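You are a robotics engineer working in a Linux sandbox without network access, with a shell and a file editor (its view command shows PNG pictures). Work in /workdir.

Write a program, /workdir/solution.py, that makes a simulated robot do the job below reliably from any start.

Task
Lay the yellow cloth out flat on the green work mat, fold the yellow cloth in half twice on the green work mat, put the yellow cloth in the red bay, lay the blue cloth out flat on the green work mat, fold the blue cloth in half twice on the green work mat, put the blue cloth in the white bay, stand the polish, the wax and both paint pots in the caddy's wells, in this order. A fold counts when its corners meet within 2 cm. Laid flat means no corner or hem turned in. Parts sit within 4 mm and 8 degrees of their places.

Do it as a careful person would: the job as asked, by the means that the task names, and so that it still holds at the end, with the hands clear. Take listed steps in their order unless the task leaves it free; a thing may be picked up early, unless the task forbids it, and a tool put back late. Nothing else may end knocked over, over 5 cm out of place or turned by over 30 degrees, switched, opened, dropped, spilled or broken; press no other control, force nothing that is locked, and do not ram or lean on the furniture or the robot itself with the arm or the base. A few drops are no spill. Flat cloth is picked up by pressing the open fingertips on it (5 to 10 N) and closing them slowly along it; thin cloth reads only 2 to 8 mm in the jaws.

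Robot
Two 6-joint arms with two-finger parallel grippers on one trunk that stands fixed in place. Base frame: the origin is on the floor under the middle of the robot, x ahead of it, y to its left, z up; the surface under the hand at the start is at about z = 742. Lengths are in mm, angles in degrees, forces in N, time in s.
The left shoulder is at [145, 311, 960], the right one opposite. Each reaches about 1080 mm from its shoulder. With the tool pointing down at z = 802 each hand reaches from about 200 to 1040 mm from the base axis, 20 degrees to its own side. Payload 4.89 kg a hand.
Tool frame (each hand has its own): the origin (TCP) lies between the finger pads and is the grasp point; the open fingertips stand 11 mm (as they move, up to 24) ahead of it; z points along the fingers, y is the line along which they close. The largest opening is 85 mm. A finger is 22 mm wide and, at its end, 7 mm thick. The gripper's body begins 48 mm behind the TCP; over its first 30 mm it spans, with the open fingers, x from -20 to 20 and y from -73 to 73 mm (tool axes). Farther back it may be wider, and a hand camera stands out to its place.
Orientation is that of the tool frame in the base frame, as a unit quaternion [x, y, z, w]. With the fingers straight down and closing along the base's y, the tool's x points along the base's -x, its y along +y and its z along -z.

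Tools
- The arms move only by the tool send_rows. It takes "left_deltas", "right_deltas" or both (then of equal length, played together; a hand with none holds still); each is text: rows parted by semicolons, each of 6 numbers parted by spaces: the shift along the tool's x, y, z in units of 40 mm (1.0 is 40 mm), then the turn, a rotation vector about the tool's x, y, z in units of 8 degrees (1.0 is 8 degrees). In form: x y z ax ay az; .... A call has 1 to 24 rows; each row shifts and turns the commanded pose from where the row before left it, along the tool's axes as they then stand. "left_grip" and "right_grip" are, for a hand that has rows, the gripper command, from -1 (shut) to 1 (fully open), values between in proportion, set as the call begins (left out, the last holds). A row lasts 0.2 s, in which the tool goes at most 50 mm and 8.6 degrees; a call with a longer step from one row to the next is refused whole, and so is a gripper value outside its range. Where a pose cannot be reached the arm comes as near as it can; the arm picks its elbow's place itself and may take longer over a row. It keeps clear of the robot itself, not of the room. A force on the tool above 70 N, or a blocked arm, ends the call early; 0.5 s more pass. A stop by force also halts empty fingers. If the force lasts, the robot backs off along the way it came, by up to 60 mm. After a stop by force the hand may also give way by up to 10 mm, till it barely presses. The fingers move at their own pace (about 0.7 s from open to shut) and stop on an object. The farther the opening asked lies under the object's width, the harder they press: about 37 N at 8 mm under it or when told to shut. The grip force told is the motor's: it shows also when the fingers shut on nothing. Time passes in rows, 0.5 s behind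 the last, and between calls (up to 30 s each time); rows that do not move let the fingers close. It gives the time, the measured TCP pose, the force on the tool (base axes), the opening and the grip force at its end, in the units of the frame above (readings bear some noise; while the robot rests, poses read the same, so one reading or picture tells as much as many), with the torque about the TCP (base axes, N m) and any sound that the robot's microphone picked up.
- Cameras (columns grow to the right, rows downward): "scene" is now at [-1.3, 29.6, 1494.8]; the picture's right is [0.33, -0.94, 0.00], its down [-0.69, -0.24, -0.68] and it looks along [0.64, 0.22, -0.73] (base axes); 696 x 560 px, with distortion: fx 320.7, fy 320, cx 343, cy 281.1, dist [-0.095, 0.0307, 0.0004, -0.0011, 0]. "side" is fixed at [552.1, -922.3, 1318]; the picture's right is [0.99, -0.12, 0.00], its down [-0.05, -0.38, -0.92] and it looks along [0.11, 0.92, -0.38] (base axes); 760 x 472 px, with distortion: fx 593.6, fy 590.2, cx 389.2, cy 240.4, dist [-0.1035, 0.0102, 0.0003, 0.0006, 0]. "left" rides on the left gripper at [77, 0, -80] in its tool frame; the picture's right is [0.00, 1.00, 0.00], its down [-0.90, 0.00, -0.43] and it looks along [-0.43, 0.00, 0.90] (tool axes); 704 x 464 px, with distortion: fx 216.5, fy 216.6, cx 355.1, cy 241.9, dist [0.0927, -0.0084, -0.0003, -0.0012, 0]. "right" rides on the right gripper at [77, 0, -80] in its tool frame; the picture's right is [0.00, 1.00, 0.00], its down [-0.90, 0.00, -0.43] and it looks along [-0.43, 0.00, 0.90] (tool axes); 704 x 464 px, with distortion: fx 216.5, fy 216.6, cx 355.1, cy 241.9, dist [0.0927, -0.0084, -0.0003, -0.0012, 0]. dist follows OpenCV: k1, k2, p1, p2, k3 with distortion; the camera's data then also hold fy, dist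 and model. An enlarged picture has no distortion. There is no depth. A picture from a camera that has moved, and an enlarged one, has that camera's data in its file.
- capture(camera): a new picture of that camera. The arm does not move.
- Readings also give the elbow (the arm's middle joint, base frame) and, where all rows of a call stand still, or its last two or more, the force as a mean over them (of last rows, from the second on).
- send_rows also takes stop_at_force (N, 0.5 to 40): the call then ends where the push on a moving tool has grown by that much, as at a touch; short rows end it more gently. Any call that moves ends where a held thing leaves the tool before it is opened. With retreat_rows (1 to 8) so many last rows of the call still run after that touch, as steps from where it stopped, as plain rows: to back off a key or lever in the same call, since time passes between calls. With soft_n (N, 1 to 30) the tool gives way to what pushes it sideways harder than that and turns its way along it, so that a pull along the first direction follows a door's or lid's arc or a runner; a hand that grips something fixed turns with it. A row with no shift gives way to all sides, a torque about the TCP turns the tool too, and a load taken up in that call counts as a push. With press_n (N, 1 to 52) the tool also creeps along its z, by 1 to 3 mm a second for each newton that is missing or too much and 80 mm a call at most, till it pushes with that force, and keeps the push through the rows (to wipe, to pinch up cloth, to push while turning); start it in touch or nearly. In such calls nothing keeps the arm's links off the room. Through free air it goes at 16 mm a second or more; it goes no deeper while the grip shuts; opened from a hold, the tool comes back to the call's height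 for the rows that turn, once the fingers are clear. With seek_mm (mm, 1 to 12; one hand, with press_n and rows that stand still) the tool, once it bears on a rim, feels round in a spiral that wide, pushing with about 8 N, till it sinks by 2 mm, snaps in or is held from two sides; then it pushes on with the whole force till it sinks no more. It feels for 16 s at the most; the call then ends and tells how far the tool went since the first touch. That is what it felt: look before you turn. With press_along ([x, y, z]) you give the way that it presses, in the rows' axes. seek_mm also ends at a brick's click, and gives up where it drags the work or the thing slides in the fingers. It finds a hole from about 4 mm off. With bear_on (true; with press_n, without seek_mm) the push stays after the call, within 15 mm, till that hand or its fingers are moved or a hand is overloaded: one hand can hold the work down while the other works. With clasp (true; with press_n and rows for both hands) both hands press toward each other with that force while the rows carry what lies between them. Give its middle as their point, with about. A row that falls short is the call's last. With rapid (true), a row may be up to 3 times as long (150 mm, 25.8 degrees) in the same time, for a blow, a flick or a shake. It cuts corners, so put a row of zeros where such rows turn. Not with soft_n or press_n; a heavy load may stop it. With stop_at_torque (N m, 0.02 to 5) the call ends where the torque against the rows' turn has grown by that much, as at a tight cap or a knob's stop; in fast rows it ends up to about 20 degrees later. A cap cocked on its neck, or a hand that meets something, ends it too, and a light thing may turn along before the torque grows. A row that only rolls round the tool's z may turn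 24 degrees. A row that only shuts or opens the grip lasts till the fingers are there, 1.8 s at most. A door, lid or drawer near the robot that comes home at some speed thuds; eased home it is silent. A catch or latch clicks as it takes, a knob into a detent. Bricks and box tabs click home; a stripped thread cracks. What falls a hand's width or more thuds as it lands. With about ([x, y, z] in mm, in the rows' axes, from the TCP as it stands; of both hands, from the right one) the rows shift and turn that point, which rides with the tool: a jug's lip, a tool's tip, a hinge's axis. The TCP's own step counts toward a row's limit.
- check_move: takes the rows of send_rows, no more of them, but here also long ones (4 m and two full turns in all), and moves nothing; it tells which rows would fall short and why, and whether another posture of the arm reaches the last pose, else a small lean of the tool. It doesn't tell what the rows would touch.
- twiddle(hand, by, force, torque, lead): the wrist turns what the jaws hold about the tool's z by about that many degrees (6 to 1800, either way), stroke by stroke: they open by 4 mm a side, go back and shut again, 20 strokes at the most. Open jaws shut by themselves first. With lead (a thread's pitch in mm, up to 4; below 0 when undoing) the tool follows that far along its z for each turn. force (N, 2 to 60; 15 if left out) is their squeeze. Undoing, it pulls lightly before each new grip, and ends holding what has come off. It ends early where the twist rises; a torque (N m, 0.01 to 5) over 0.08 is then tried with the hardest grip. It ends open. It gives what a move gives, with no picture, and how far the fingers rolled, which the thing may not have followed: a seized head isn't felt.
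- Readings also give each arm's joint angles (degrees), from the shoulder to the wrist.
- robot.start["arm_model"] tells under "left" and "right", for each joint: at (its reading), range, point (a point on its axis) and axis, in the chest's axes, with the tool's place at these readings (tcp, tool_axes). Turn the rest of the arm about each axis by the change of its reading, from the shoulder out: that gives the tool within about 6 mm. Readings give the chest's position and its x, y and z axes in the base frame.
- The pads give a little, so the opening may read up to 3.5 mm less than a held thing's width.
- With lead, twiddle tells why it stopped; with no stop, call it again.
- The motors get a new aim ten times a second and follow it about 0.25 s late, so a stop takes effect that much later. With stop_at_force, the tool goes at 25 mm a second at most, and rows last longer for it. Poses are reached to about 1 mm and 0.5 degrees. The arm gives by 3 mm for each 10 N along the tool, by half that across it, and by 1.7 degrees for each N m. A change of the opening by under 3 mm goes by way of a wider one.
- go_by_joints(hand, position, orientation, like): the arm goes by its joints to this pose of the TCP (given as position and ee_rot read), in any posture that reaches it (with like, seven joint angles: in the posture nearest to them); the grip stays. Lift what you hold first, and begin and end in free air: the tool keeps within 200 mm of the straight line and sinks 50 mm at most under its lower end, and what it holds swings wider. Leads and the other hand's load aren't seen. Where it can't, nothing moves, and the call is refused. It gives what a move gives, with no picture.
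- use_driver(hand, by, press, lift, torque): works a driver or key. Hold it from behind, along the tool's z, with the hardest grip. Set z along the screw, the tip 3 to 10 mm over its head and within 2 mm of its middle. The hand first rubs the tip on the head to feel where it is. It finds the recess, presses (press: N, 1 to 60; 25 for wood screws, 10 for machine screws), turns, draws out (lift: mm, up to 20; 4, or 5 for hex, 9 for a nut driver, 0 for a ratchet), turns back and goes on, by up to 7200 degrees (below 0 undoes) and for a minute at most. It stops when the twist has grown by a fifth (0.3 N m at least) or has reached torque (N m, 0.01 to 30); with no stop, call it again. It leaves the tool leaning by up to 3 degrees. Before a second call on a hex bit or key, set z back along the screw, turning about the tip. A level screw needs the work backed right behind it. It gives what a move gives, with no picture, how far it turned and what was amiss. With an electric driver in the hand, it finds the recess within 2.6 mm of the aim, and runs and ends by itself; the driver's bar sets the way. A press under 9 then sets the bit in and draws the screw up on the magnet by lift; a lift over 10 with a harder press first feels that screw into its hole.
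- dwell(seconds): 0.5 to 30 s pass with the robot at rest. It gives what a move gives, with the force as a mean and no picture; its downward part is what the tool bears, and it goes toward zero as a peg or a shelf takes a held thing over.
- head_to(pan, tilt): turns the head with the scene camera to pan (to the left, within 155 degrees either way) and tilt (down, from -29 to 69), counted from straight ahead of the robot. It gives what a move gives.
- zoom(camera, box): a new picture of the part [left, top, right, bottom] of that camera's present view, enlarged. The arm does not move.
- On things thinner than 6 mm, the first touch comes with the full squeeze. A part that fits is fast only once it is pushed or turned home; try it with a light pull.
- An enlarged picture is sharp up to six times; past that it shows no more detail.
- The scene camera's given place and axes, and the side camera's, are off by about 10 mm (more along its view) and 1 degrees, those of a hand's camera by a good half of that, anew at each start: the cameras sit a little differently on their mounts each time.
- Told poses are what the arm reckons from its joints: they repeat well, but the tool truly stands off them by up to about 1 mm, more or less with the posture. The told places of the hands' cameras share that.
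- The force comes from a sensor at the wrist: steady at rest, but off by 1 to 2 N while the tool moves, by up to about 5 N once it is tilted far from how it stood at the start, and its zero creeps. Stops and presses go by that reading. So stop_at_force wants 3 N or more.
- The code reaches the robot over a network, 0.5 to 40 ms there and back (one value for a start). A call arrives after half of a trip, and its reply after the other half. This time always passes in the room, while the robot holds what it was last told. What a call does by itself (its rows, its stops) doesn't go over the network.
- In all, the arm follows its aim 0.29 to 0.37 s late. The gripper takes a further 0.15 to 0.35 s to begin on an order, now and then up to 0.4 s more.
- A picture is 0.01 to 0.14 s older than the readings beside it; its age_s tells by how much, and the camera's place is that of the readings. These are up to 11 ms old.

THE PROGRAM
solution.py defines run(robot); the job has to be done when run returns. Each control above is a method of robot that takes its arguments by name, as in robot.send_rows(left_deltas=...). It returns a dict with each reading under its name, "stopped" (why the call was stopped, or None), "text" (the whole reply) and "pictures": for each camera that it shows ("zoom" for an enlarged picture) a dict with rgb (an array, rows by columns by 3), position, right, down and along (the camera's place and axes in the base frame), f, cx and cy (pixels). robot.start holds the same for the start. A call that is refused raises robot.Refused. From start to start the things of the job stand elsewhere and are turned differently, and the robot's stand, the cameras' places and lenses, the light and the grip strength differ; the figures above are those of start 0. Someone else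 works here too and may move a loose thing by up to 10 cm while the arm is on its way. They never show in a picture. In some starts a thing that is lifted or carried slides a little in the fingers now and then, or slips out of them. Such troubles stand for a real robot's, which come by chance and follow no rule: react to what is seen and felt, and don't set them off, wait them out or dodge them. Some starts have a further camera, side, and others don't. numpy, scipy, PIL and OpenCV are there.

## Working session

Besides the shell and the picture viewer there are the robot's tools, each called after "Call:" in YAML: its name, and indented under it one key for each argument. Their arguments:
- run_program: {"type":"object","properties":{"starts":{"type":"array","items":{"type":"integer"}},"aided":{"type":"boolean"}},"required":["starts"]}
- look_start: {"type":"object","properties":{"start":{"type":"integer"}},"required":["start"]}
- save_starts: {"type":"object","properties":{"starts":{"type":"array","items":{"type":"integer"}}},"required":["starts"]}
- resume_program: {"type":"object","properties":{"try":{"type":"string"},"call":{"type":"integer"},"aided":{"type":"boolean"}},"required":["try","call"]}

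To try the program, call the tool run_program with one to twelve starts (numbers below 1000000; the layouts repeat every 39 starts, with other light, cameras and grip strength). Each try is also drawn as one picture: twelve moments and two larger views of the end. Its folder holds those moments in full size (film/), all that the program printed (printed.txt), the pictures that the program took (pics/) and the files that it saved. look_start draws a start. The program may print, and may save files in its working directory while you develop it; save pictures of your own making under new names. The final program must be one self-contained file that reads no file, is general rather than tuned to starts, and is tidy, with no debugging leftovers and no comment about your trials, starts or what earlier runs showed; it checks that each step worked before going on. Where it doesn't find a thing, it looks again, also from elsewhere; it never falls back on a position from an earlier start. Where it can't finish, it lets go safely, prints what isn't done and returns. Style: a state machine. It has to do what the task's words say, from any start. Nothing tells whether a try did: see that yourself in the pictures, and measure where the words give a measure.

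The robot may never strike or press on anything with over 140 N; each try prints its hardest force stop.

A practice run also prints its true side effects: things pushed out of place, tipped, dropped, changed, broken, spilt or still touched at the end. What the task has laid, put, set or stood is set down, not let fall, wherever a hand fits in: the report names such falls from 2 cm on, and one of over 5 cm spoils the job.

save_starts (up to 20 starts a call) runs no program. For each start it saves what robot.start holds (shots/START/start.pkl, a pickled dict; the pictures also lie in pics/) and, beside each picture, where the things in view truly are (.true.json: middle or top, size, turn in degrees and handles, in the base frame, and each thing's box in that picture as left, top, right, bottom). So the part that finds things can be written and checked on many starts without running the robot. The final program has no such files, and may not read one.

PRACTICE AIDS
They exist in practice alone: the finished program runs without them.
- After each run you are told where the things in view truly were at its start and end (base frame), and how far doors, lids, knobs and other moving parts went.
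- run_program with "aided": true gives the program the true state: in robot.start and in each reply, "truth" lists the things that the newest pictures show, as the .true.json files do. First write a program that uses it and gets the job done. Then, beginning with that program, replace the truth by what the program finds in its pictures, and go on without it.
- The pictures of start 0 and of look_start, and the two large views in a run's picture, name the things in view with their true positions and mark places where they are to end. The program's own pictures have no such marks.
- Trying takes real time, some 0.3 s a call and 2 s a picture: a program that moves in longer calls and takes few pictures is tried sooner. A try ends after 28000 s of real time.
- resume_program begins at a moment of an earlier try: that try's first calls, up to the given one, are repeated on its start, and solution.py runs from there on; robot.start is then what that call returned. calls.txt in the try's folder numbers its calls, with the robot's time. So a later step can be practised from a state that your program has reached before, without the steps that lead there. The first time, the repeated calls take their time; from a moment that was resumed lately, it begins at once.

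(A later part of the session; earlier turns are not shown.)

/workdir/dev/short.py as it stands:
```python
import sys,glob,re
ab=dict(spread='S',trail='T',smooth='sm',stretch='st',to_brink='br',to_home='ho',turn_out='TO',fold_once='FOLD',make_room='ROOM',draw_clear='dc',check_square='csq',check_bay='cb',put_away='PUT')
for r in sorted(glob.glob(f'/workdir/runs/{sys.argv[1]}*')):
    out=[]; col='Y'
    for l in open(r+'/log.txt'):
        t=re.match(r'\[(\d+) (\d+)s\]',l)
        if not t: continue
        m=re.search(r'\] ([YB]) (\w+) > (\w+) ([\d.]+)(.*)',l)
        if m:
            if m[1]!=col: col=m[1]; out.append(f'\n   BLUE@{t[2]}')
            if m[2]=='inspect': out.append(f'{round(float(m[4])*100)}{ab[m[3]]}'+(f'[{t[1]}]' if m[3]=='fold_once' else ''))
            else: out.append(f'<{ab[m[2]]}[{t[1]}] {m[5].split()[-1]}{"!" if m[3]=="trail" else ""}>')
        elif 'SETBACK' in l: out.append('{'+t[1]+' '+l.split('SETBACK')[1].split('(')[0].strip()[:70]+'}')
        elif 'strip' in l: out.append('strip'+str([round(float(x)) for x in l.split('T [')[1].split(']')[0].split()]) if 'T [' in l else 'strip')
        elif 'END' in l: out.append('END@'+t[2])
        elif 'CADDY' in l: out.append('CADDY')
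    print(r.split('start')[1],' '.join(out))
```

Call:
run_program:
  starts: [2000,2001,2002,2003,2004,2005,2006,2007,2008,2009,2010,2011]
  aided: false

```text
start 2000: the program ran to its end; ended at 1631 s after 816 calls; force stops 0; side effects: none; picture: runs/102_start2000/film.png
truly, at the start (base frame, mm): yellow cloth middle [529.0, 625.0, 754.0], its own corners [[444.0, 659.0, 741.0], [507.0, 595.0, 741.0], [586.0, 547.0, 741.0], [615.0, 716.0, 743.0]], 32% lying open; green work mat top [590.0, 195.0, 742.0], turned -90.0 degrees; red bay top [489.0, 3.0, 746.0], turned -90.0 degrees; blue cloth middle [784.0, 588.0, 753.0], its own corners [[690.0, 617.0, 744.0], [747.0, 555.0, 740.0], [910.0, 524.0, 741.0], [777.0, 685.0, 744.0]], 36% lying open; white bay top [717.0, 3.0, 746.0], turned -90.0 degrees; polish bottle middle [806.0, 360.0, 786.0], turned 31.0 degrees; wax tin middle [698.0, 282.0, 760.0], turned 16.0 degrees; paint pot middle [585.0, 196.0, 762.0], turned -77.0 degrees; paint pot middle [735.0, 189.0, 762.0], turned 90.0 degrees; polishing caddy middle [603.0, 3.0, 752.0], turned -90.0 degrees; instruction sheet middle [485.0, -250.0, 750.0], its own corners [[373.0, -187.0, 750.0], [388.0, -335.0, 750.0], [597.0, -313.0, 750.0], [582.0, -166.0, 750.0]], 100% lying open
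truly, at the end (base frame, mm): yellow cloth middle [484.0, 0.0, 753.0], its own corners [[542.0, 56.0, 762.0], [548.0, 52.0, 747.0], [527.0, 59.0, 759.0], [540.0, 54.0, 757.0]], 23% lying open; green work mat top [590.0, 195.0, 742.0], turned -90.0 degrees; red bay top [489.0, 3.0, 746.0], turned -90.0 degrees; blue cloth middle [718.0, 0.0, 752.0], its own corners [[785.0, 50.0, 748.0], [784.0, 49.0, 747.0], [782.0, 50.0, 747.0], [788.0, 47.0, 757.0]], 24% lying open; white bay top [717.0, 3.0, 746.0], turned -90.0 degrees; polish bottle middle [604.0, 63.0, 790.0], turned 151.0 degrees; wax tin middle [604.0, -53.0, 764.0], turned 61.0 degrees; paint pot middle [604.0, -9.0, 766.0], turned -17.0 degrees; paint pot middle [603.0, 24.0, 766.0], turned 180.0 degrees; instruction sheet middle [485.0, -250.0, 750.0], its own corners [[373.0, -187.0, 750.0], [388.0, -335.0, 750.0], [597.0, -313.0, 750.0], [582.0, -166.0, 750.0]], 100% lying open; polishing caddy middle [603.0, 3.0, 752.0], turned -90.0 degrees; parts scale tare button middle [679.0, -405.0, 769.0], slid to -0.0 (shut 0.0, open 2.0); parts scale middle [765.0, -350.0, 759.0], turned -90.0 degrees
truly, parts that move: parts scale tare button slides from 0 (shut) to 2 (open) mm: -0 at the start, -0 to -0 on the way, -0 at the end
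Done.

start 2001: the program ran to its end; ended at 914 s after 457 calls; force stops 0; side effects: none; picture: runs/102_start2001/film.png
truly, at the start (base frame, mm): yellow cloth middle [425.0, 711.0, 754.0], its own corners [[379.0, 789.0, 741.0], [395.0, 702.0, 741.0], [444.0, 616.0, 741.0], [548.0, 722.0, 744.0]], 32% lying open; green work mat top [490.0, 295.0, 742.0], turned -90.0 degrees; red bay top [389.0, 103.0, 746.0], turned -90.0 degrees; blue cloth middle [694.0, 679.0, 755.0], its own corners [[597.0, 716.0, 749.0], [680.0, 655.0, 741.0], [820.0, 611.0, 741.0], [679.0, 782.0, 745.0]], 38% lying open; white bay top [617.0, 103.0, 746.0], turned -90.0 degrees; polish bottle middle [427.0, 443.0, 786.0], turned 62.0 degrees; wax tin middle [425.0, 355.0, 760.0], turned 136.0 degrees; paint pot middle [649.0, 417.0, 762.0], turned -49.0 degrees; paint pot middle [522.0, 295.0, 762.0], turned -166.0 degrees; polishing caddy middle [503.0, 103.0, 752.0], turned -90.0 degrees; instruction sheet middle [385.0, -150.0, 750.0], its own corners [[273.0, -87.0, 750.0], [288.0, -235.0, 750.0], [497.0, -213.0, 750.0], [482.0, -66.0, 750.0]], 100% lying open; parts scale middle [665.0, -250.0, 759.0], turned -90.0 degrees; parts scale tare button middle [579.0, -305.0, 769.0], slid to -0.0 (shut 0.0, open 2.0)
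truly, at the end (base frame, mm): yellow cloth middle [389.0, 110.0, 751.0], its own corners [[450.0, 174.0, 747.0], [446.0, 169.0, 756.0], [448.0, 171.0, 762.0], [448.0, 157.0, 753.0]], 25% lying open; green work mat top [490.0, 295.0, 742.0], turned -90.0 degrees; red bay top [389.0, 103.0, 746.0], turned -90.0 degrees; blue cloth middle [613.0, 103.0, 752.0], its own corners [[672.0, 164.0, 748.0], [673.0, 158.0, 747.0], [671.0, 163.0, 757.0], [669.0, 162.0, 749.0]], 24% lying open; white bay top [617.0, 103.0, 746.0], turned -90.0 degrees; polish bottle middle [504.0, 163.0, 790.0], turned -179.0 degrees; wax tin middle [504.0, 48.0, 764.0], turned -180.0 degrees; paint pot middle [503.0, 124.0, 766.0], turned 42.0 degrees; paint pot middle [503.0, 91.0, 766.0], turned -46.0 degrees; instruction sheet middle [385.0, -150.0, 750.0], its own corners [[273.0, -87.0, 750.0], [288.0, -235.0, 750.0], [497.0, -213.0, 750.0], [482.0, -66.0, 750.0]], 100% lying open; parts scale tare button middle [579.0, -305.0, 769.0], slid to -0.0 (shut 0.0, open 2.0); polishing caddy middle [503.0, 103.0, 752.0], turned -90.0 degrees; parts scale middle [665.0, -250.0, 759.0], turned -90.0 degrees; art brush middle [650.0, -392.0, 755.0], turned -1.0 degrees; art brush middle [665.0, -420.0, 755.0], turned 2.0 degrees
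truly, parts that move: parts scale tare button slides from 0 (shut) to 2 (open) mm: -0 at the start, -0 to -0 on the way, -0 at the end
Done.

start 2002: the program ran to its end; ended at 1821 s after 883 calls; force stops 0; side effects: none; picture: runs/102_start2002/film.png
truly, at the start (base frame, mm): yellow cloth middle [511.0, 653.0, 756.0], its own corners [[413.0, 659.0, 748.0], [485.0, 633.0, 741.0], [583.0, 598.0, 741.0], [604.0, 717.0, 753.0]], 24% lying open; green work mat top [590.0, 195.0, 742.0], turned -90.0 degrees; red bay top [489.0, 3.0, 746.0], turned -90.0 degrees; blue cloth middle [740.0, 594.0, 755.0], its own corners [[648.0, 611.0, 742.0], [720.0, 571.0, 741.0], [858.0, 548.0, 741.0], [714.0, 680.0, 742.0]], 33% lying open; white bay top [717.0, 3.0, 746.0], turned -90.0 degrees; polish bottle middle [627.0, 395.0, 786.0], turned 97.0 degrees; wax tin middle [778.0, 145.0, 760.0], turned 19.0 degrees; paint pot middle [738.0, 318.0, 762.0], turned -97.0 degrees; paint pot middle [786.0, 394.0, 762.0], turned -143.0 degrees; polishing caddy middle [603.0, 3.0, 752.0], turned -90.0 degrees; instruction sheet middle [485.0, -250.0, 750.0], its own corners [[373.0, -187.0, 750.0], [388.0, -335.0, 750.0], [597.0, -313.0, 750.0], [582.0, -166.0, 750.0]], 100% lying open
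truly, at the end (base frame, mm): yellow cloth middle [487.0, 15.0, 751.0], its own corners [[546.0, 78.0, 750.0], [548.0, 69.0, 747.0], [555.0, 72.0, 753.0], [550.0, 73.0, 750.0]], 25% lying open; green work mat top [590.0, 195.0, 742.0], turned -90.0 degrees; red bay top [489.0, 3.0, 746.0], turned -90.0 degrees; blue cloth middle [644.0, 260.0, 749.0], its own corners [[504.0, 271.0, 746.0], [683.0, 105.0, 744.0], [649.0, 243.0, 743.0], [681.0, 418.0, 743.0]], 55% lying open; white bay top [717.0, 3.0, 746.0], turned -90.0 degrees; polish bottle middle [865.0, 384.0, 784.0], turned 97.0 degrees; wax tin middle [865.0, 143.0, 758.0], turned 19.0 degrees; paint pot middle [866.0, 223.0, 760.0], turned -97.0 degrees; paint pot middle [866.0, 303.0, 760.0], turned -143.0 degrees; polishing caddy middle [603.0, 3.0, 752.0], turned -90.0 degrees; instruction sheet middle [485.0, -250.0, 750.0], its own corners [[373.0, -187.0, 750.0], [388.0, -335.0, 750.0], [597.0, -313.0, 750.0], [582.0, -166.0, 750.0]], 100% lying open
truly, parts that move: parts scale tare button slides from 0 (shut) to 2 (open) mm: -0 at the start, -0 to -0 on the way, -0 at the end; desk lamp switch slides from 0 (shut) to 2 (open) mm: -0 at the start, -0 to -0 on the way, -0 at the end

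start 2003: the program ran to its end; ended at 1256 s after 652 calls; force stops 0; side effects: none; picture: runs/102_start2003/film.png
truly, at the start (base frame, mm): yellow cloth middle [387.0, 692.0, 759.0], its own corners [[304.0, 724.0, 748.0], [363.0, 685.0, 741.0], [440.0, 623.0, 741.0], [482.0, 731.0, 743.0]], 23% lying open; green work mat top [490.0, 295.0, 742.0], turned -90.0 degrees; red bay top [389.0, 103.0, 746.0], turned -90.0 degrees; blue cloth middle [632.0, 688.0, 753.0], its own corners [[505.0, 650.0, 743.0], [587.0, 634.0, 741.0], [748.0, 650.0, 741.0], [639.0, 763.0, 740.0]], 38% lying open; white bay top [617.0, 103.0, 746.0], turned -90.0 degrees; polish bottle middle [615.0, 387.0, 786.0], turned -105.0 degrees; wax tin middle [694.0, 338.0, 760.0], turned -69.0 degrees; paint pot middle [551.0, 322.0, 762.0], turned -85.0 degrees; paint pot middle [601.0, 457.0, 762.0], turned 50.0 degrees; polishing caddy middle [503.0, 103.0, 752.0], turned -90.0 degrees; instruction sheet middle [385.0, -150.0, 750.0], its own corners [[273.0, -87.0, 750.0], [288.0, -235.0, 750.0], [497.0, -213.0, 750.0], [482.0, -66.0, 750.0]], 100% lying open
truly, at the end (base frame, mm): yellow cloth middle [390.0, 107.0, 752.0], its own corners [[450.0, 160.0, 759.0], [448.0, 167.0, 750.0], [455.0, 166.0, 750.0], [456.0, 158.0, 747.0]], 24% lying open; green work mat top [490.0, 295.0, 742.0], turned -90.0 degrees; red bay top [389.0, 103.0, 746.0], turned -90.0 degrees; blue cloth middle [619.0, 104.0, 750.0], its own corners [[684.0, 155.0, 747.0], [679.0, 163.0, 755.0], [679.0, 166.0, 754.0], [683.0, 155.0, 753.0]], 25% lying open; white bay top [617.0, 103.0, 746.0], turned -90.0 degrees; polish bottle middle [503.0, 164.0, 790.0], turned -45.0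 degrees; wax tin middle [503.0, 48.0, 764.0], turned 66.0 degrees; paint pot middle [503.0, 91.0, 766.0], turned 5.0 degrees; paint pot middle [502.0, 123.0, 766.0], turned 140.0 degrees; instruction sheet middle [385.0, -150.0, 750.0], its own corners [[273.0, -87.0, 750.0], [288.0, -235.0, 750.0], [497.0, -213.0, 750.0], [482.0, -66.0, 750.0]], 100% lying open; parts scale tare button middle [579.0, -305.0, 769.0], slid to -0.0 (shut 0.0, open 2.0); polishing caddy middle [503.0, 103.0, 752.0], turned -90.0 degrees; parts scale middle [665.0, -250.0, 759.0], turned -90.0 degrees; art brush middle [650.0, -392.0, 755.0], turned -1.0 degrees; art brush middle [665.0, -420.0, 755.0], turned 2.0 degrees
truly, parts that move: parts scale tare button slides from 0 (shut) to 2 (open) mm: -0 at the start, -0 to -0 on the way, -0 at the end; desk lamp switch slides from 0 (shut) to 2 (open) mm: -0 at the start, -0 to -0 on the way, -0 at the end
Done.

start 2004: the program ran to its end; ended at 389 s after 189 calls; force stops 0; side effects: none; picture: runs/102_start2004/film.png
truly, at the start (base frame, mm): yellow cloth middle [449.0, 553.0, 755.0], its own corners [[381.0, 620.0, 741.0], [416.0, 543.0, 741.0], [477.0, 458.0, 741.0], [565.0, 586.0, 747.0]], 31% lying open; green work mat top [540.0, 145.0, 742.0], turned -90.0 degrees; red bay top [439.0, -47.0, 746.0], turned -90.0 degrees; blue cloth middle [661.0, 549.0, 755.0], its own corners [[557.0, 557.0, 741.0], [649.0, 536.0, 740.0], [804.0, 510.0, 741.0], [627.0, 639.0, 741.0]], 37% lying open; white bay top [667.0, -47.0, 746.0], turned -90.0 degrees; polish bottle middle [702.0, 213.0, 786.0], turned -83.0 degrees; wax tin middle [746.0, 332.0, 760.0], turned 0.0 degrees; paint pot middle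 [608.0, 398.0, 762.0], turned 85.0 degrees; paint pot middle [586.0, 250.0, 762.0], turned -79.0 degrees; polishing caddy middle [553.0, -47.0, 752.0], turned -90.0 degrees
truly, at the end (base frame, mm): yellow cloth middle [628.0, 573.0, 747.0], its own corners [[589.0, 498.0, 741.0], [627.0, 621.0, 741.0], [639.0, 572.0, 741.0], [669.0, 549.0, 755.0]], 26% lying open; green work mat top [540.0, 145.0, 742.0], turned -90.0 degrees; red bay top [439.0, -47.0, 746.0], turned -90.0 degrees; blue cloth middle [625.0, 566.0, 774.0], its own corners [[677.0, 521.0, 754.0], [636.0, 591.0, 756.0], [630.0, 522.0, 765.0], [608.0, 601.0, 760.0]], 14% lying open; white bay top [667.0, -47.0, 746.0], turned -90.0 degrees; polish bottle middle [816.0, 175.0, 784.0], turned -83.0 degrees; wax tin middle [816.0, 335.0, 758.0], turned 0.0 degrees; paint pot middle [817.0, 255.0, 760.0], turned 85.0 degrees; paint pot middle [817.0, 94.0, 760.0], turned -79.0 degrees; instruction sheet middle [435.0, -300.0, 750.0], its own corners [[323.0, -237.0, 750.0], [338.0, -385.0, 750.0], [547.0, -363.0, 750.0], [532.0, -216.0, 750.0]], 100% lying open; parts scale tare button middle [629.0, -455.0, 769.0], slid to -0.0 (shut 0.0, open 2.0); polishing caddy middle [553.0, -47.0, 752.0], turned -90.0 degrees; parts scale middle [715.0, -400.0, 759.0], turned -90.0 degrees; art brush middle [700.0, -542.0, 755.0], turned -1.0 degrees
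truly, parts that move: parts scale tare button slides from 0 (shut) to 2 (open) mm: -0 at the start, -0 to -0 on the way, -0 at the end
Not done: the yellow cloth is not folded and in its bay; the blue cloth is not folded and in its bay; the polish is not in its well; the wax is not in its well; the paint pot is not in its well

start 2005: the program ran to its end; ended at 1843 s after 855 calls; force stops 0; side effects: none; picture: runs/102_start2005/film.png
truly, at the start (base frame, mm): yellow cloth middle [427.0, 522.0, 759.0], its own corners [[343.0, 544.0, 750.0], [405.0, 500.0, 741.0], [499.0, 453.0, 741.0], [421.0, 514.0, 777.0]], 21% lying open; green work mat top [490.0, 95.0, 742.0], turned -90.0 degrees; red bay top [389.0, -97.0, 746.0], turned -90.0 degrees; blue cloth middle [652.0, 477.0, 756.0], its own corners [[571.0, 535.0, 741.0], [609.0, 459.0, 741.0], [750.0, 385.0, 741.0], [668.0, 538.0, 741.0]], 35% lying open; white bay top [617.0, -97.0, 746.0], turned -90.0 degrees; polish bottle middle [562.0, 169.0, 786.0], turned 115.0 degrees; wax tin middle [630.0, 199.0, 760.0], turned 123.0 degrees; paint pot middle [593.0, 327.0, 762.0], turned -128.0 degrees; paint pot middle [485.0, 66.0, 762.0], turned 156.0 degrees; polishing caddy middle [503.0, -97.0, 752.0], turned -90.0 degrees
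truly, at the end (base frame, mm): yellow cloth middle [381.0, -97.0, 751.0], its own corners [[424.0, -25.0, 747.0], [422.0, -43.0, 748.0], [431.0, -28.0, 747.0], [437.0, -48.0, 755.0]], 25% lying open; green work mat top [490.0, 95.0, 742.0], turned -90.0 degrees; red bay top [389.0, -96.0, 746.0], turned -90.0 degrees; blue cloth middle [617.0, -94.0, 751.0], its own corners [[676.0, -32.0, 754.0], [675.0, -31.0, 754.0], [683.0, -53.0, 750.0], [676.0, -32.0, 755.0]], 25% lying open; white bay top [617.0, -96.0, 746.0], turned -90.0 degrees; polish bottle middle [746.0, 44.0, 784.0], turned 114.0 degrees; wax tin middle [765.0, 205.0, 758.0], turned 123.0 degrees; paint pot middle [765.0, 284.0, 760.0], turned -128.0 degrees; paint pot middle [771.0, 122.0, 760.0], turned 158.0 degrees; polishing caddy middle [503.0, -96.0, 752.0], turned -90.0 degrees; parts scale middle [665.0, -450.0, 759.0], turned -90.0 degrees; instruction sheet middle [385.0, -350.0, 750.0], its own corners [[273.0, -287.0, 750.0], [288.0, -435.0, 750.0], [497.0, -413.0, 750.0], [482.0, -266.0, 750.0]], 100% lying open; desk lamp middle [846.0, -325.0, 978.0], turned -78.0 degrees; parts scale tare button middle [579.0, -505.0, 769.0], slid to -0.0 (shut 0.0, open 2.0); art brush middle [650.0, -592.0, 755.0], turned -1.0 degrees
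truly, parts that move: parts scale tare button slides from 0 (shut) to 2 (open) mm: -0 at the start, -0 to -0 on the way, -0 at the end; desk lamp switch slides from 0 (shut) to 2 (open) mm: -0 at the start, -0 to -0 on the way, -0 at the end

start 2006: the program ran to its end; ended at 1418 s after 698 calls; force stops 0; side effects: none; picture: runs/102_start2006/film.png
truly, at the start (base frame, mm): yellow cloth middle [423.0, 618.0, 758.0], its own corners [[338.0, 656.0, 748.0], [392.0, 611.0, 741.0], [471.0, 531.0, 741.0], [515.0, 673.0, 743.0]], 26% lying open; green work mat top [490.0, 195.0, 742.0], turned -90.0 degrees; red bay top [389.0, 3.0, 746.0], turned -90.0 degrees; blue cloth middle [627.0, 606.0, 753.0], its own corners [[532.0, 633.0, 741.0], [596.0, 566.0, 741.0], [747.0, 543.0, 741.0], [614.0, 703.0, 743.0]], 36% lying open; white bay top [617.0, 3.0, 746.0], turned -90.0 degrees; polish bottle middle [559.0, 426.0, 786.0], turned 147.0 degrees; wax tin middle [624.0, 151.0, 760.0], turned -155.0 degrees; paint pot middle [632.0, 358.0, 762.0], turned -170.0 degrees; paint pot middle [477.0, 299.0, 762.0], turned -109.0 degrees; polishing caddy middle [503.0, 3.0, 752.0], turned -90.0 degrees
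truly, at the end (base frame, mm): yellow cloth middle [377.0, 6.0, 752.0], its own corners [[430.0, 73.0, 747.0], [428.0, 49.0, 749.0], [424.0, 72.0, 755.0], [433.0, 64.0, 755.0]], 24% lying open; green work mat top [490.0, 195.0, 742.0], turned -90.0 degrees; red bay top [389.0, 3.0, 746.0], turned -90.0 degrees; blue cloth middle [615.0, 1.0, 752.0], its own corners [[679.0, 56.0, 751.0], [672.0, 60.0, 750.0], [677.0, 54.0, 752.0], [679.0, 54.0, 747.0]], 23% lying open; white bay top [617.0, 3.0, 746.0], turned -90.0 degrees; polish bottle middle [504.0, 63.0, 790.0], turned -79.0 degrees; wax tin middle [504.0, -53.0, 764.0], turned -104.0 degrees; paint pot middle [504.0, 24.0, 766.0], turned -77.0 degrees; paint pot middle [504.0, -10.0, 766.0], turned 14.0 degrees; instruction sheet middle [385.0, -250.0, 750.0], its own corners [[273.0, -187.0, 750.0], [288.0, -335.0, 750.0], [497.0, -313.0, 750.0], [482.0, -166.0, 750.0]], 100% lying open; parts scale tare button middle [579.0, -405.0, 769.0], slid to -0.0 (shut 0.0, open 2.0); polishing caddy middle [503.0, 3.0, 752.0], turned -90.0 degrees; parts scale middle [665.0, -350.0, 759.0], turned -90.0 degrees; art brush middle [650.0, -492.0, 755.0], turned -1.0 degrees; art brush middle [665.0, -520.0, 755.0], turned 2.0 degrees
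truly, parts that move: parts scale tare button slides from 0 (shut) to 2 (open) mm: -0 at the start, -0 to -0 on the way, -0 at the end; desk lamp switch slides from 0 (shut) to 2 (open) mm: -0 at the start, -0 to -0 on the way, -0 at the end
Done.

start 2007: the program ran to its end; ended at 1803 s after 862 calls; force stops 2, the hardest at 70 N; side effects: none; picture: runs/102_start2007/film.png
truly, at the start (base frame, mm): yellow cloth middle [421.0, 742.0, 756.0], its own corners [[332.0, 772.0, 748.0], [394.0, 728.0, 741.0], [496.0, 684.0, 741.0], [439.0, 756.0, 795.0]], 21% lying open; green work mat top [490.0, 295.0, 742.0], turned -90.0 degrees; red bay top [389.0, 103.0, 746.0], turned -90.0 degrees; blue cloth middle [649.0, 684.0, 755.0], its own corners [[544.0, 726.0, 746.0], [617.0, 663.0, 741.0], [745.0, 599.0, 741.0], [667.0, 780.0, 741.0]], 33% lying open; white bay top [617.0, 103.0, 746.0], turned -90.0 degrees; polish bottle middle [641.0, 455.0, 786.0], turned -33.0 degrees; wax tin middle [680.0, 328.0, 760.0], turned 6.0 degrees; paint pot middle [586.0, 462.0, 762.0], turned -91.0 degrees; paint pot middle [433.0, 260.0, 762.0], turned -75.0 degrees; polishing caddy middle [503.0, 103.0, 752.0], turned -90.0 degrees; instruction sheet middle [385.0, -150.0, 750.0], its own corners [[273.0, -87.0, 750.0], [288.0, -235.0, 750.0], [497.0, -213.0, 750.0], [482.0, -66.0, 750.0]], 100% lying open; desk lamp middle [846.0, -125.0, 978.0], turned -78.0 degrees; parts scale middle [665.0, -250.0, 759.0], turned -90.0 degrees; parts scale tare button middle [579.0, -305.0, 769.0], slid to -0.0 (shut 0.0, open 2.0)
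truly, at the end (base frame, mm): yellow cloth middle [517.0, 382.0, 744.0], its own corners [[669.0, 283.0, 743.0], [613.0, 526.0, 752.0], [363.0, 479.0, 743.0], [423.0, 232.0, 743.0]], 98% lying open; green work mat top [490.0, 295.0, 742.0], turned -90.0 degrees; red bay top [389.0, 103.0, 746.0], turned -90.0 degrees; blue cloth middle [649.0, 684.0, 755.0], its own corners [[544.0, 726.0, 746.0], [617.0, 663.0, 741.0], [745.0, 599.0, 741.0], [667.0, 780.0, 741.0]], 33% lying open; white bay top [617.0, 103.0, 746.0], turned -90.0 degrees; polish bottle middle [764.0, 486.0, 784.0], turned -22.0 degrees; wax tin middle [766.0, 326.0, 758.0], turned 6.0 degrees; paint pot middle [766.0, 406.0, 760.0], turned -91.0 degrees; paint pot middle [766.0, 244.0, 760.0], turned -75.0 degrees; instruction sheet middle [385.0, -150.0, 750.0], its own corners [[273.0, -87.0, 750.0], [288.0, -235.0, 750.0], [497.0, -213.0, 750.0], [482.0, -66.0, 750.0]], 100% lying open; parts scale tare button middle [579.0, -305.0, 769.0], slid to -0.0 (shut 0.0, open 2.0); polishing caddy middle [503.0, 103.0, 752.0], turned -90.0 degrees; parts scale middle [665.0, -250.0, 759.0], turned -90.0 degrees; art brush middle [650.0, -392.0, 755.0], turned -1.0 degrees; art brush middle [665.0, -420.0, 755.0], turned 2.0 degrees
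truly, parts that move: parts scale tare button slides from 0 (shut) to 2 (open) mm: -0 at the start, -0 to -0 on the way, -0 at the end

start 2008: the program ran to its end; ended at 1653 s after 818 calls; force stops 0; side effects: none; picture: runs/102_start2008/film.png
truly, at the start (base frame, mm): yellow cloth middle [512.0, 661.0, 758.0], its own corners [[428.0, 699.0, 741.0], [495.0, 654.0, 741.0], [589.0, 595.0, 741.0], [599.0, 723.0, 743.0]], 25% lying open; green work mat top [590.0, 195.0, 742.0], turned -90.0 degrees; red bay top [489.0, 3.0, 746.0], turned -90.0 degrees; blue cloth middle [758.0, 579.0, 756.0], its own corners [[666.0, 612.0, 741.0], [744.0, 580.0, 741.0], [855.0, 517.0, 741.0], [757.0, 673.0, 744.0]], 33% lying open; white bay top [717.0, 3.0, 746.0], turned -90.0 degrees; polish bottle middle [752.0, 336.0, 786.0], turned -131.0 degrees; wax tin middle [749.0, 166.0, 760.0], turned -60.0 degrees; paint pot middle [707.0, 231.0, 762.0], turned 78.0 degrees; paint pot middle [668.0, 153.0, 762.0], turned -54.0 degrees; polishing caddy middle [603.0, 3.0, 752.0], turned -90.0 degrees; instruction sheet middle [485.0, -250.0, 750.0], its own corners [[373.0, -187.0, 750.0], [388.0, -335.0, 750.0], [597.0, -313.0, 750.0], [582.0, -166.0, 750.0]], 100% lying open
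truly, at the end (base frame, mm): yellow cloth middle [490.0, 3.0, 751.0], its own corners [[550.0, 60.0, 756.0], [549.0, 60.0, 749.0], [547.0, 64.0, 751.0], [541.0, 50.0, 749.0]], 24% lying open; green work mat top [590.0, 195.0, 742.0], turned -90.0 degrees; red bay top [489.0, 3.0, 746.0], turned -90.0 degrees; blue cloth middle [707.0, 5.0, 751.0], its own corners [[760.0, 72.0, 747.0], [762.0, 63.0, 758.0], [757.0, 76.0, 749.0], [759.0, 65.0, 748.0]], 25% lying open; white bay top [717.0, 3.0, 746.0], turned -90.0 degrees; polish bottle middle [602.0, 62.0, 790.0], turned -11.0 degrees; wax tin middle [602.0, -52.0, 764.0], turned -15.0 degrees; paint pot middle [602.0, -10.0, 766.0], turned 167.0 degrees; paint pot middle [602.0, 23.0, 766.0], turned 36.0 degrees; instruction sheet middle [485.0, -250.0, 750.0], its own corners [[373.0, -187.0, 750.0], [388.0, -335.0, 750.0], [597.0, -313.0, 750.0], [582.0, -166.0, 750.0]], 100% lying open; polishing caddy middle [603.0, 3.0, 752.0], turned -90.0 degrees; parts scale tare button middle [679.0, -405.0, 769.0], slid to -0.0 (shut 0.0, open 2.0); parts scale middle [765.0, -350.0, 759.0], turned -90.0 degrees
truly, parts that move: parts scale tare button slides from 0 (shut) to 2 (open) mm: -0 at the start, -0 to -0 on the way, -0 at the end; desk lamp switch slides from 0 (shut) to 2 (open) mm: -0 at the start, -0 to -0 on the way, -0 at the end
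Done.

start 2009: the program ran to its end; ended at 1526 s after 824 calls; force stops 0; side effects: none; picture: runs/102_start2009/film.png
truly, at the start (base frame, mm): yellow cloth middle [548.0, 611.0, 757.0], its own corners [[466.0, 666.0, 745.0], [513.0, 609.0, 741.0], [569.0, 520.0, 741.0], [660.0, 648.0, 744.0]], 29% lying open; green work mat top [590.0, 195.0, 742.0], turned -90.0 degrees; red bay top [489.0, 3.0, 746.0], turned -90.0 degrees; blue cloth middle [754.0, 593.0, 754.0], its own corners [[660.0, 613.0, 741.0], [741.0, 573.0, 741.0], [874.0, 529.0, 741.0], [743.0, 690.0, 743.0]], 34% lying open; white bay top [717.0, 3.0, 746.0], turned -90.0 degrees; polish bottle middle [667.0, 325.0, 786.0], turned 96.0 degrees; wax tin middle [586.0, 165.0, 760.0], turned -142.0 degrees; paint pot middle [762.0, 411.0, 762.0], turned -139.0 degrees; paint pot middle [647.0, 412.0, 762.0], turned 159.0 degrees; polishing caddy middle [603.0, 3.0, 752.0], turned -90.0 degrees; instruction sheet middle [485.0, -250.0, 750.0], its own corners [[373.0, -187.0, 750.0], [388.0, -335.0, 750.0], [597.0, -313.0, 750.0], [582.0, -166.0, 750.0]], 100% lying open
truly, at the end (base frame, mm): yellow cloth middle [500.0, 8.0, 751.0], its own corners [[564.0, 63.0, 747.0], [564.0, 61.0, 747.0], [566.0, 58.0, 747.0], [566.0, 53.0, 759.0]], 24% lying open; green work mat top [590.0, 195.0, 742.0], turned -90.0 degrees; red bay top [489.0, 3.0, 746.0], turned -90.0 degrees; blue cloth middle [729.0, 3.0, 752.0], its own corners [[797.0, 46.0, 748.0], [800.0, 48.0, 753.0], [799.0, 47.0, 757.0], [795.0, 43.0, 747.0]], 23% lying open; white bay top [717.0, 3.0, 746.0], turned -90.0 degrees; polish bottle middle [602.0, 63.0, 790.0], turned -128.0 degrees; wax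 tin middle [602.0, -53.0, 764.0], turned -98.0 degrees; paint pot middle [603.0, -9.0, 766.0], turned -56.0 degrees; paint pot middle [603.0, 24.0, 766.0], turned -111.0 degrees; instruction sheet middle [485.0, -250.0, 750.0], its own corners [[373.0, -187.0, 750.0], [388.0, -335.0, 750.0], [597.0, -313.0, 750.0], [582.0, -166.0, 750.0]], 100% lying open; polishing caddy middle [603.0, 3.0, 752.0], turned -90.0 degrees; parts scale tare button middle [679.0, -405.0, 769.0], slid to -0.0 (shut 0.0, open 2.0); parts scale middle [765.0, -350.0, 759.0], turned -90.0 degrees
truly, parts that move: parts scale tare button slides from 0 (shut) to 2 (open) mm: -0 at the start, -0 to -0 on the way, -0 at the end; desk lamp switch slides from 0 (shut) to 2 (open) mm: -0 at the start, -0 to -0 on the way, -0 at the end
Done.

start 2010: the program ran to its end; ended at 1595 s after 822 calls; force stops 0; side effects: none; picture: runs/102_start2010/film.png
truly, at the start (base frame, mm): yellow cloth middle [598.0, 636.0, 758.0], its own corners [[533.0, 714.0, 741.0], [551.0, 621.0, 741.0], [613.0, 543.0, 741.0], [603.0, 634.0, 774.0]], 30% lying open; green work mat top [690.0, 195.0, 742.0], turned -90.0 degrees; red bay top [589.0, 3.0, 746.0], turned -90.0 degrees; blue cloth middle [814.0, 589.0, 755.0], its own corners [[709.0, 631.0, 752.0], [783.0, 570.0, 741.0], [905.0, 505.0, 741.0], [839.0, 686.0, 742.0]], 33% lying open; white bay top [817.0, 3.0, 746.0], turned -90.0 degrees; polish bottle middle [814.0, 379.0, 786.0], turned -165.0 degrees; wax tin middle [726.0, 274.0, 760.0], turned -60.0 degrees; paint pot middle [792.0, 245.0, 762.0], turned 72.0 degrees; paint pot middle [707.0, 459.0, 762.0], turned -8.0 degrees; polishing caddy middle [703.0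, 3.0, 752.0], turned -90.0 degrees; instruction sheet middle [585.0, -250.0, 750.0], its own corners [[473.0, -188.0, 750.0], [488.0, -335.0, 750.0], [697.0, -313.0, 750.0], [682.0, -166.0, 750.0]], 100% lying open
truly, at the end (base frame, mm): yellow cloth middle [593.0, 6.0, 752.0], its own corners [[650.0, 60.0, 755.0], [656.0, 60.0, 747.0], [654.0, 61.0, 750.0], [652.0, 67.0, 755.0]], 24% lying open; green work mat top [690.0, 195.0, 742.0], turned -90.0 degrees; red bay top [588.0, 3.0, 746.0], turned -90.0 degrees; blue cloth middle [814.0, 0.0, 752.0], its own corners [[871.0, 63.0, 752.0], [872.0, 59.0, 750.0], [868.0, 62.0, 752.0], [862.0, 61.0, 751.0]], 24% lying open; white bay top [816.0, 3.0, 746.0], turned -90.0 degrees; polish bottle middle [702.0, 62.0, 790.0], turned -30.0 degrees; wax tin middle [702.0, -54.0, 764.0], turned 90.0 degrees; paint pot middle [703.0, 23.0, 766.0], turned 165.0 degrees; paint pot middle [702.0, -10.0, 766.0], turned 51.0 degrees; instruction sheet middle [585.0, -250.0, 750.0], its own corners [[473.0, -188.0, 750.0], [488.0, -335.0, 750.0], [697.0, -313.0, 750.0], [682.0, -166.0, 750.0]], 100% lying open; polishing caddy middle [702.0, 3.0, 752.0], turned -90.0 degrees; parts scale tare button middle [779.0, -405.0, 769.0], slid to -0.0 (shut 0.0, open 2.0)
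truly, parts that move: parts scale tare button slides from 0 (shut) to 2 (open) mm: -0 at the start, -0 to -0 on the way, -0 at the end; desk lamp switch slides from 0 (shut) to 2 (open) mm: -0 at the start, -0 to -0 on the way, -0 at the end
Done.

start 2011: the program ran to its end; ended at 1823 s after 934 calls; force stops 0; side effects: none; picture: runs/102_start2011/film.png
truly, at the start (base frame, mm): yellow cloth middle [588.0, 637.0, 758.0], its own corners [[526.0, 697.0, 749.0], [557.0, 625.0, 741.0], [607.0, 550.0, 741.0], [576.0, 641.0, 790.0]], 21% lying open; green work mat top [640.0, 195.0, 742.0], turned -90.0 degrees; red bay top [539.0, 3.0, 746.0], turned -90.0 degrees; blue cloth middle [815.0, 591.0, 755.0], its own corners [[709.0, 600.0, 741.0], [801.0, 562.0, 741.0], [940.0, 533.0, 741.0], [796.0, 690.0, 743.0]], 36% lying open; white bay top [767.0, 3.0, 746.0], turned -90.0 degrees; polish bottle middle [826.0, 363.0, 786.0], turned 20.0 degrees; wax tin middle [788.0, 183.0, 760.0], turned -107.0 degrees; paint pot middle [697.0, 167.0, 762.0], turned 177.0 degrees; paint pot middle [720.0, 269.0, 762.0], turned 151.0 degrees; polishing caddy middle [653.0, 3.0, 752.0], turned -90.0 degrees; instruction sheet middle [535.0, -250.0, 750.0], its own corners [[423.0, -187.0, 750.0], [438.0, -335.0, 750.0], [647.0, -313.0, 750.0], [632.0, -165.0, 750.0]], 100% lying open
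truly, at the end (base frame, mm): yellow cloth middle [539.0, 4.0, 753.0], its own corners [[596.0, 64.0, 747.0], [598.0, 63.0, 747.0], [597.0, 64.0, 750.0], [602.0, 52.0, 750.0]], 23% lying open; green work mat top [640.0, 195.0, 742.0], turned -90.0 degrees; red bay top [539.0, 3.0, 746.0], turned -90.0 degrees; blue cloth middle [592.0, 277.0, 744.0], its own corners [[494.0, 135.0, 745.0], [738.0, 186.0, 743.0], [697.0, 415.0, 749.0], [449.0, 377.0, 744.0]], 93% lying open; white bay top [767.0, 3.0, 746.0], turned -90.0 degrees; polish bottle middle [916.0, 382.0, 784.0], turned 21.0 degrees; wax tin middle [915.0, 143.0, 758.0], turned -107.0 degrees; paint pot middle [917.0, 223.0, 760.0], turned 177.0 degrees; paint pot middle [917.0, 303.0, 760.0], turned 151.0 degrees; polishing caddy middle [653.0, 3.0, 752.0], turned -90.0 degrees
truly, parts that move: parts scale tare button slides from 0 (shut) to 2 (open) mm: -0 at the start, -0 to -0 on the way, -0 at the end; desk lamp switch slides from 0 (shut) to 2 (open) mm: -0 at the start, -0 to -0 on the way, -0 at the end
```

```bash
cd /workdir; python3 dev/short.py 102
```

```text
2000 {40 clear_mat the fingers missed the wax} {44 clear_mat the wax is no longer where it was} 31T 32S 66S 82sm 97st 98st 100FOLD[158] strip <csq[194] T!> 38S 50dc 50S 84S 88sm 98br 97S 89sm 98S 90S 93sm 100st 101FOLD[381] {397 fold_once the fingers took the yellow cloth off its middle} 93S 90sm 100st 100st 101FOLD[447] 99st 101FOLD[472] strip <csq[507] T> <cb[530] T> 
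   BLUE@1048 36T 39S {564 spread the fingers missed the cloth} 39S 51S 90sm 98br 90br 93TO 93ho 97st 103br 103TO 104ho 103FOLD[692] strip <csq[729] T> <cb[753] T> END@1631
2001 33T 39S 40S 67S 93sm 103FOLD[132] 98ho 100st 102FOLD[166] strip <csq[201] T> <cb[226] T> 
   BLUE@462 38T 43S 48S 86sm 94st 94S 94sm 103FOLD[321] strip <csq[358] T> <cb[382] T> END@914
2002 24T 33S 44S 46S 59S 95sm 102ho 95st 101FOLD[194] strip <csq[232] T> <cb[256] T> 
   BLUE@494 33T 39S 52dc 53S 90sm 101FOLD[329] strip <csq[367] T> <cb[391] T> 39S 53S 56S 91sm 102FOLD[471] strip <csq[508] T!> 61S 40T 44S 48S {582 spread the fingers missed the cloth} 48S {597 spread the blue cloth is not in the fingers} 32S 62S 68S 58dc 57S 90sm 99st 102FOLD[705] strip <csq[742] T!> 50S 81dc 80S 91sm 102FOLD[810] strip <csq[848] T!> 58S
2003 23T 30S 91S 100sm 103FOLD[118] strip <csq[158] T!> 54S 45S 89sm 100st 102FOLD[236] 93st 99ho 97S 98sm 103FOLD[302] strip <csq[339] T> <cb[362] T> 
   BLUE@697 38T 46S 64dc 64S 88sm 100br 99TO 92ho 93st 102br 102TO 104ho 104FOLD[520] strip <csq[558] T> <cb[581] T> END@1256
2004 31T 32ROOM 52ROOM 41ROOM 15ROOM 16ROOM 14ROOM 15ROOM 19ROOM END@389
2005 {51 clear_mat the fingers missed the paint pot} 20T 34S 58dc 58S 90sm 100st 103FOLD[144] strip <csq[181] T!> 41S 63dc 63S 95S 93sm 101br 99br 98TO 88TO 39S 45T 40S 46S 81sm 93st 100br 98TO 50S {420 spread the yellow cloth is not in the fingers} 36S 78S 87sm 95st 92S 87S 55dc 55S 93sm 99br 93br 94TO 101ho 101st 102FOLD[598] strip <csq[635] T> <cb[659] T> 
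   BLUE@1417 35T 40S 70S 82sm 93st 90S 90sm 100br 99br 99TO 101ho 101FOLD[798] strip <csq[834] T>
2006 26T 44S 57dc 57S 92sm 102FOLD[132] strip <csq[170] T!> 67S 49S 89sm 101st 66S 91sm 101st 101FOLD[292] strip <csq[329] T> <cb[354] T> 
   BLUE@705 36T 37S 51S 90sm 101FOLD[416] strip <csq[453] T> <cb[477] T> 60S 47S 93sm 99br 100TO 102ho 101FOLD[572] strip <csq[609] T> <cb[633] T> END@1418
2007 {18 clear_mat stopped in row 8} 21T 34S 42S 29S 57S 64S 61S 85S 93sm 102FOLD[228] strip <csq[265] T!> 41S 49S 70S 93sm 102FOLD[340] {355 fold_once the fingers took the yellow cloth off its middle} 92st 99st 101FOLD[378] {392 fold_once the fingers took the yellow cloth off its middle} 93S 93sm 102FOLD[423] strip <csq[459] T> <cb[482] T> 63S 49S 68S 93sm 101br 85S 94sm 103FOLD[608] 95ho 96st {638 stretch stopped in row 4} 101st 103FOLD[654] strip <csq[690] T!> 37S 47S 81S {749 spread stopped in row 1} 80S 88sm 99br 98TO 101ho 100st 102FOLD[826] 99st 101st 102FOLD[862]
2008 25T 34S 49S 95sm 101FOLD[119] 100st 104FOLD[144] 103ho 101FOLD[166] strip <csq[200] T> <cb[224] T> 42S 48S 83sm 99st 103FOLD[291] strip <csq[330] T!> 58S 43S 76S 99sm 101FOLD[410] strip <csq[448] T!> 58S 51S 65S 75S 91sm 103FOLD[551] strip <csq[588] T> <cb[612] T> 
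   BLUE@1261 33T 42S 61dc 62S 92sm 102FOLD[696] strip <csq[733] T> <cb[757] T> END@1653
2009 {28 clear_mat the fingers missed the paint pot} {32 clear_mat the paint pot is no longer where it was} 29T 44S 49S 102FOLD[128] strip <csq[164] T> <cb[188] T> 43S 62dc 62S 88sm 103FOLD[260] {277 fold_once the fingers took the yellow cloth off its middle} 89st 98st 101FOLD[304] strip <csq[340] T!> 43S 87sm 99br 96br 96TO 91ho 93st 102FOLD[439] strip <csq[478] T> <cb[502] T> 
   BLUE@943 34T 48S 47S {551 spread the blue cloth is not in the fingers} 46S 90sm 93ho 83st 91S 93sm 104FOLD[633] strip <csq[671] T> <cb[696] T> {740 stow stopped in row 11} END@1526
2010 29T 55S 48S {97 spread the yellow cloth is not in the fingers} 20S 27S 42S 43S 91sm 101FOLD[179] 101FOLD[195] strip <csq[230] T> <cb[255] T> 
   BLUE@516 33T 42S 89sm 101st 102st 101st 102FOLD[333] strip <csq[372] T> <cb[395] T> 52S 48S 97sm 102FOLD[455] strip <csq[492] T!> 45S 39S 73S 81sm 92st 88S 95sm 101FOLD[601] strip <csq[640] T> <cb[664] T> {789 stow the fingers missed the paint pot} {795 stow the paint pot is no longer where it was} END@1595
2011 21T 33S 66dc 70S 92sm 102FOLD[129] {146 fold_once the fingers took the yellow cloth off its middle} 94st 100st 102FOLD[174] strip <csq[210] T!> 58S {236 spread stopped in row 3} 60S 62S 78S 93sm 103FOLD[309] {327 fold_once stopped in row 6} 67S 94sm 104FOLD[364] {381 fold_once the fingers took the yellow cloth off its middle} 95st 101st 104FOLD[408] {422 fold_once the fingers took the yellow cloth off its middle} 95S 98sm 104FOLD[453] strip <csq[491] T!> 36S 33S 35S {562 spread the fingers missed the cloth} 35S 82S 91sm 103FOLD[623] {640 fold_once the fingers took the yellow cloth off its middle} 93st 98st 102FOLD[666] strip <csq[702] T> <cb[726] T> 
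   BLUE@1387 36T 40S 51dc 51S 85sm 101FOLD[799] strip <csq[836] T!> 40S 41S 49S 93sm 101FOLD[919]
```

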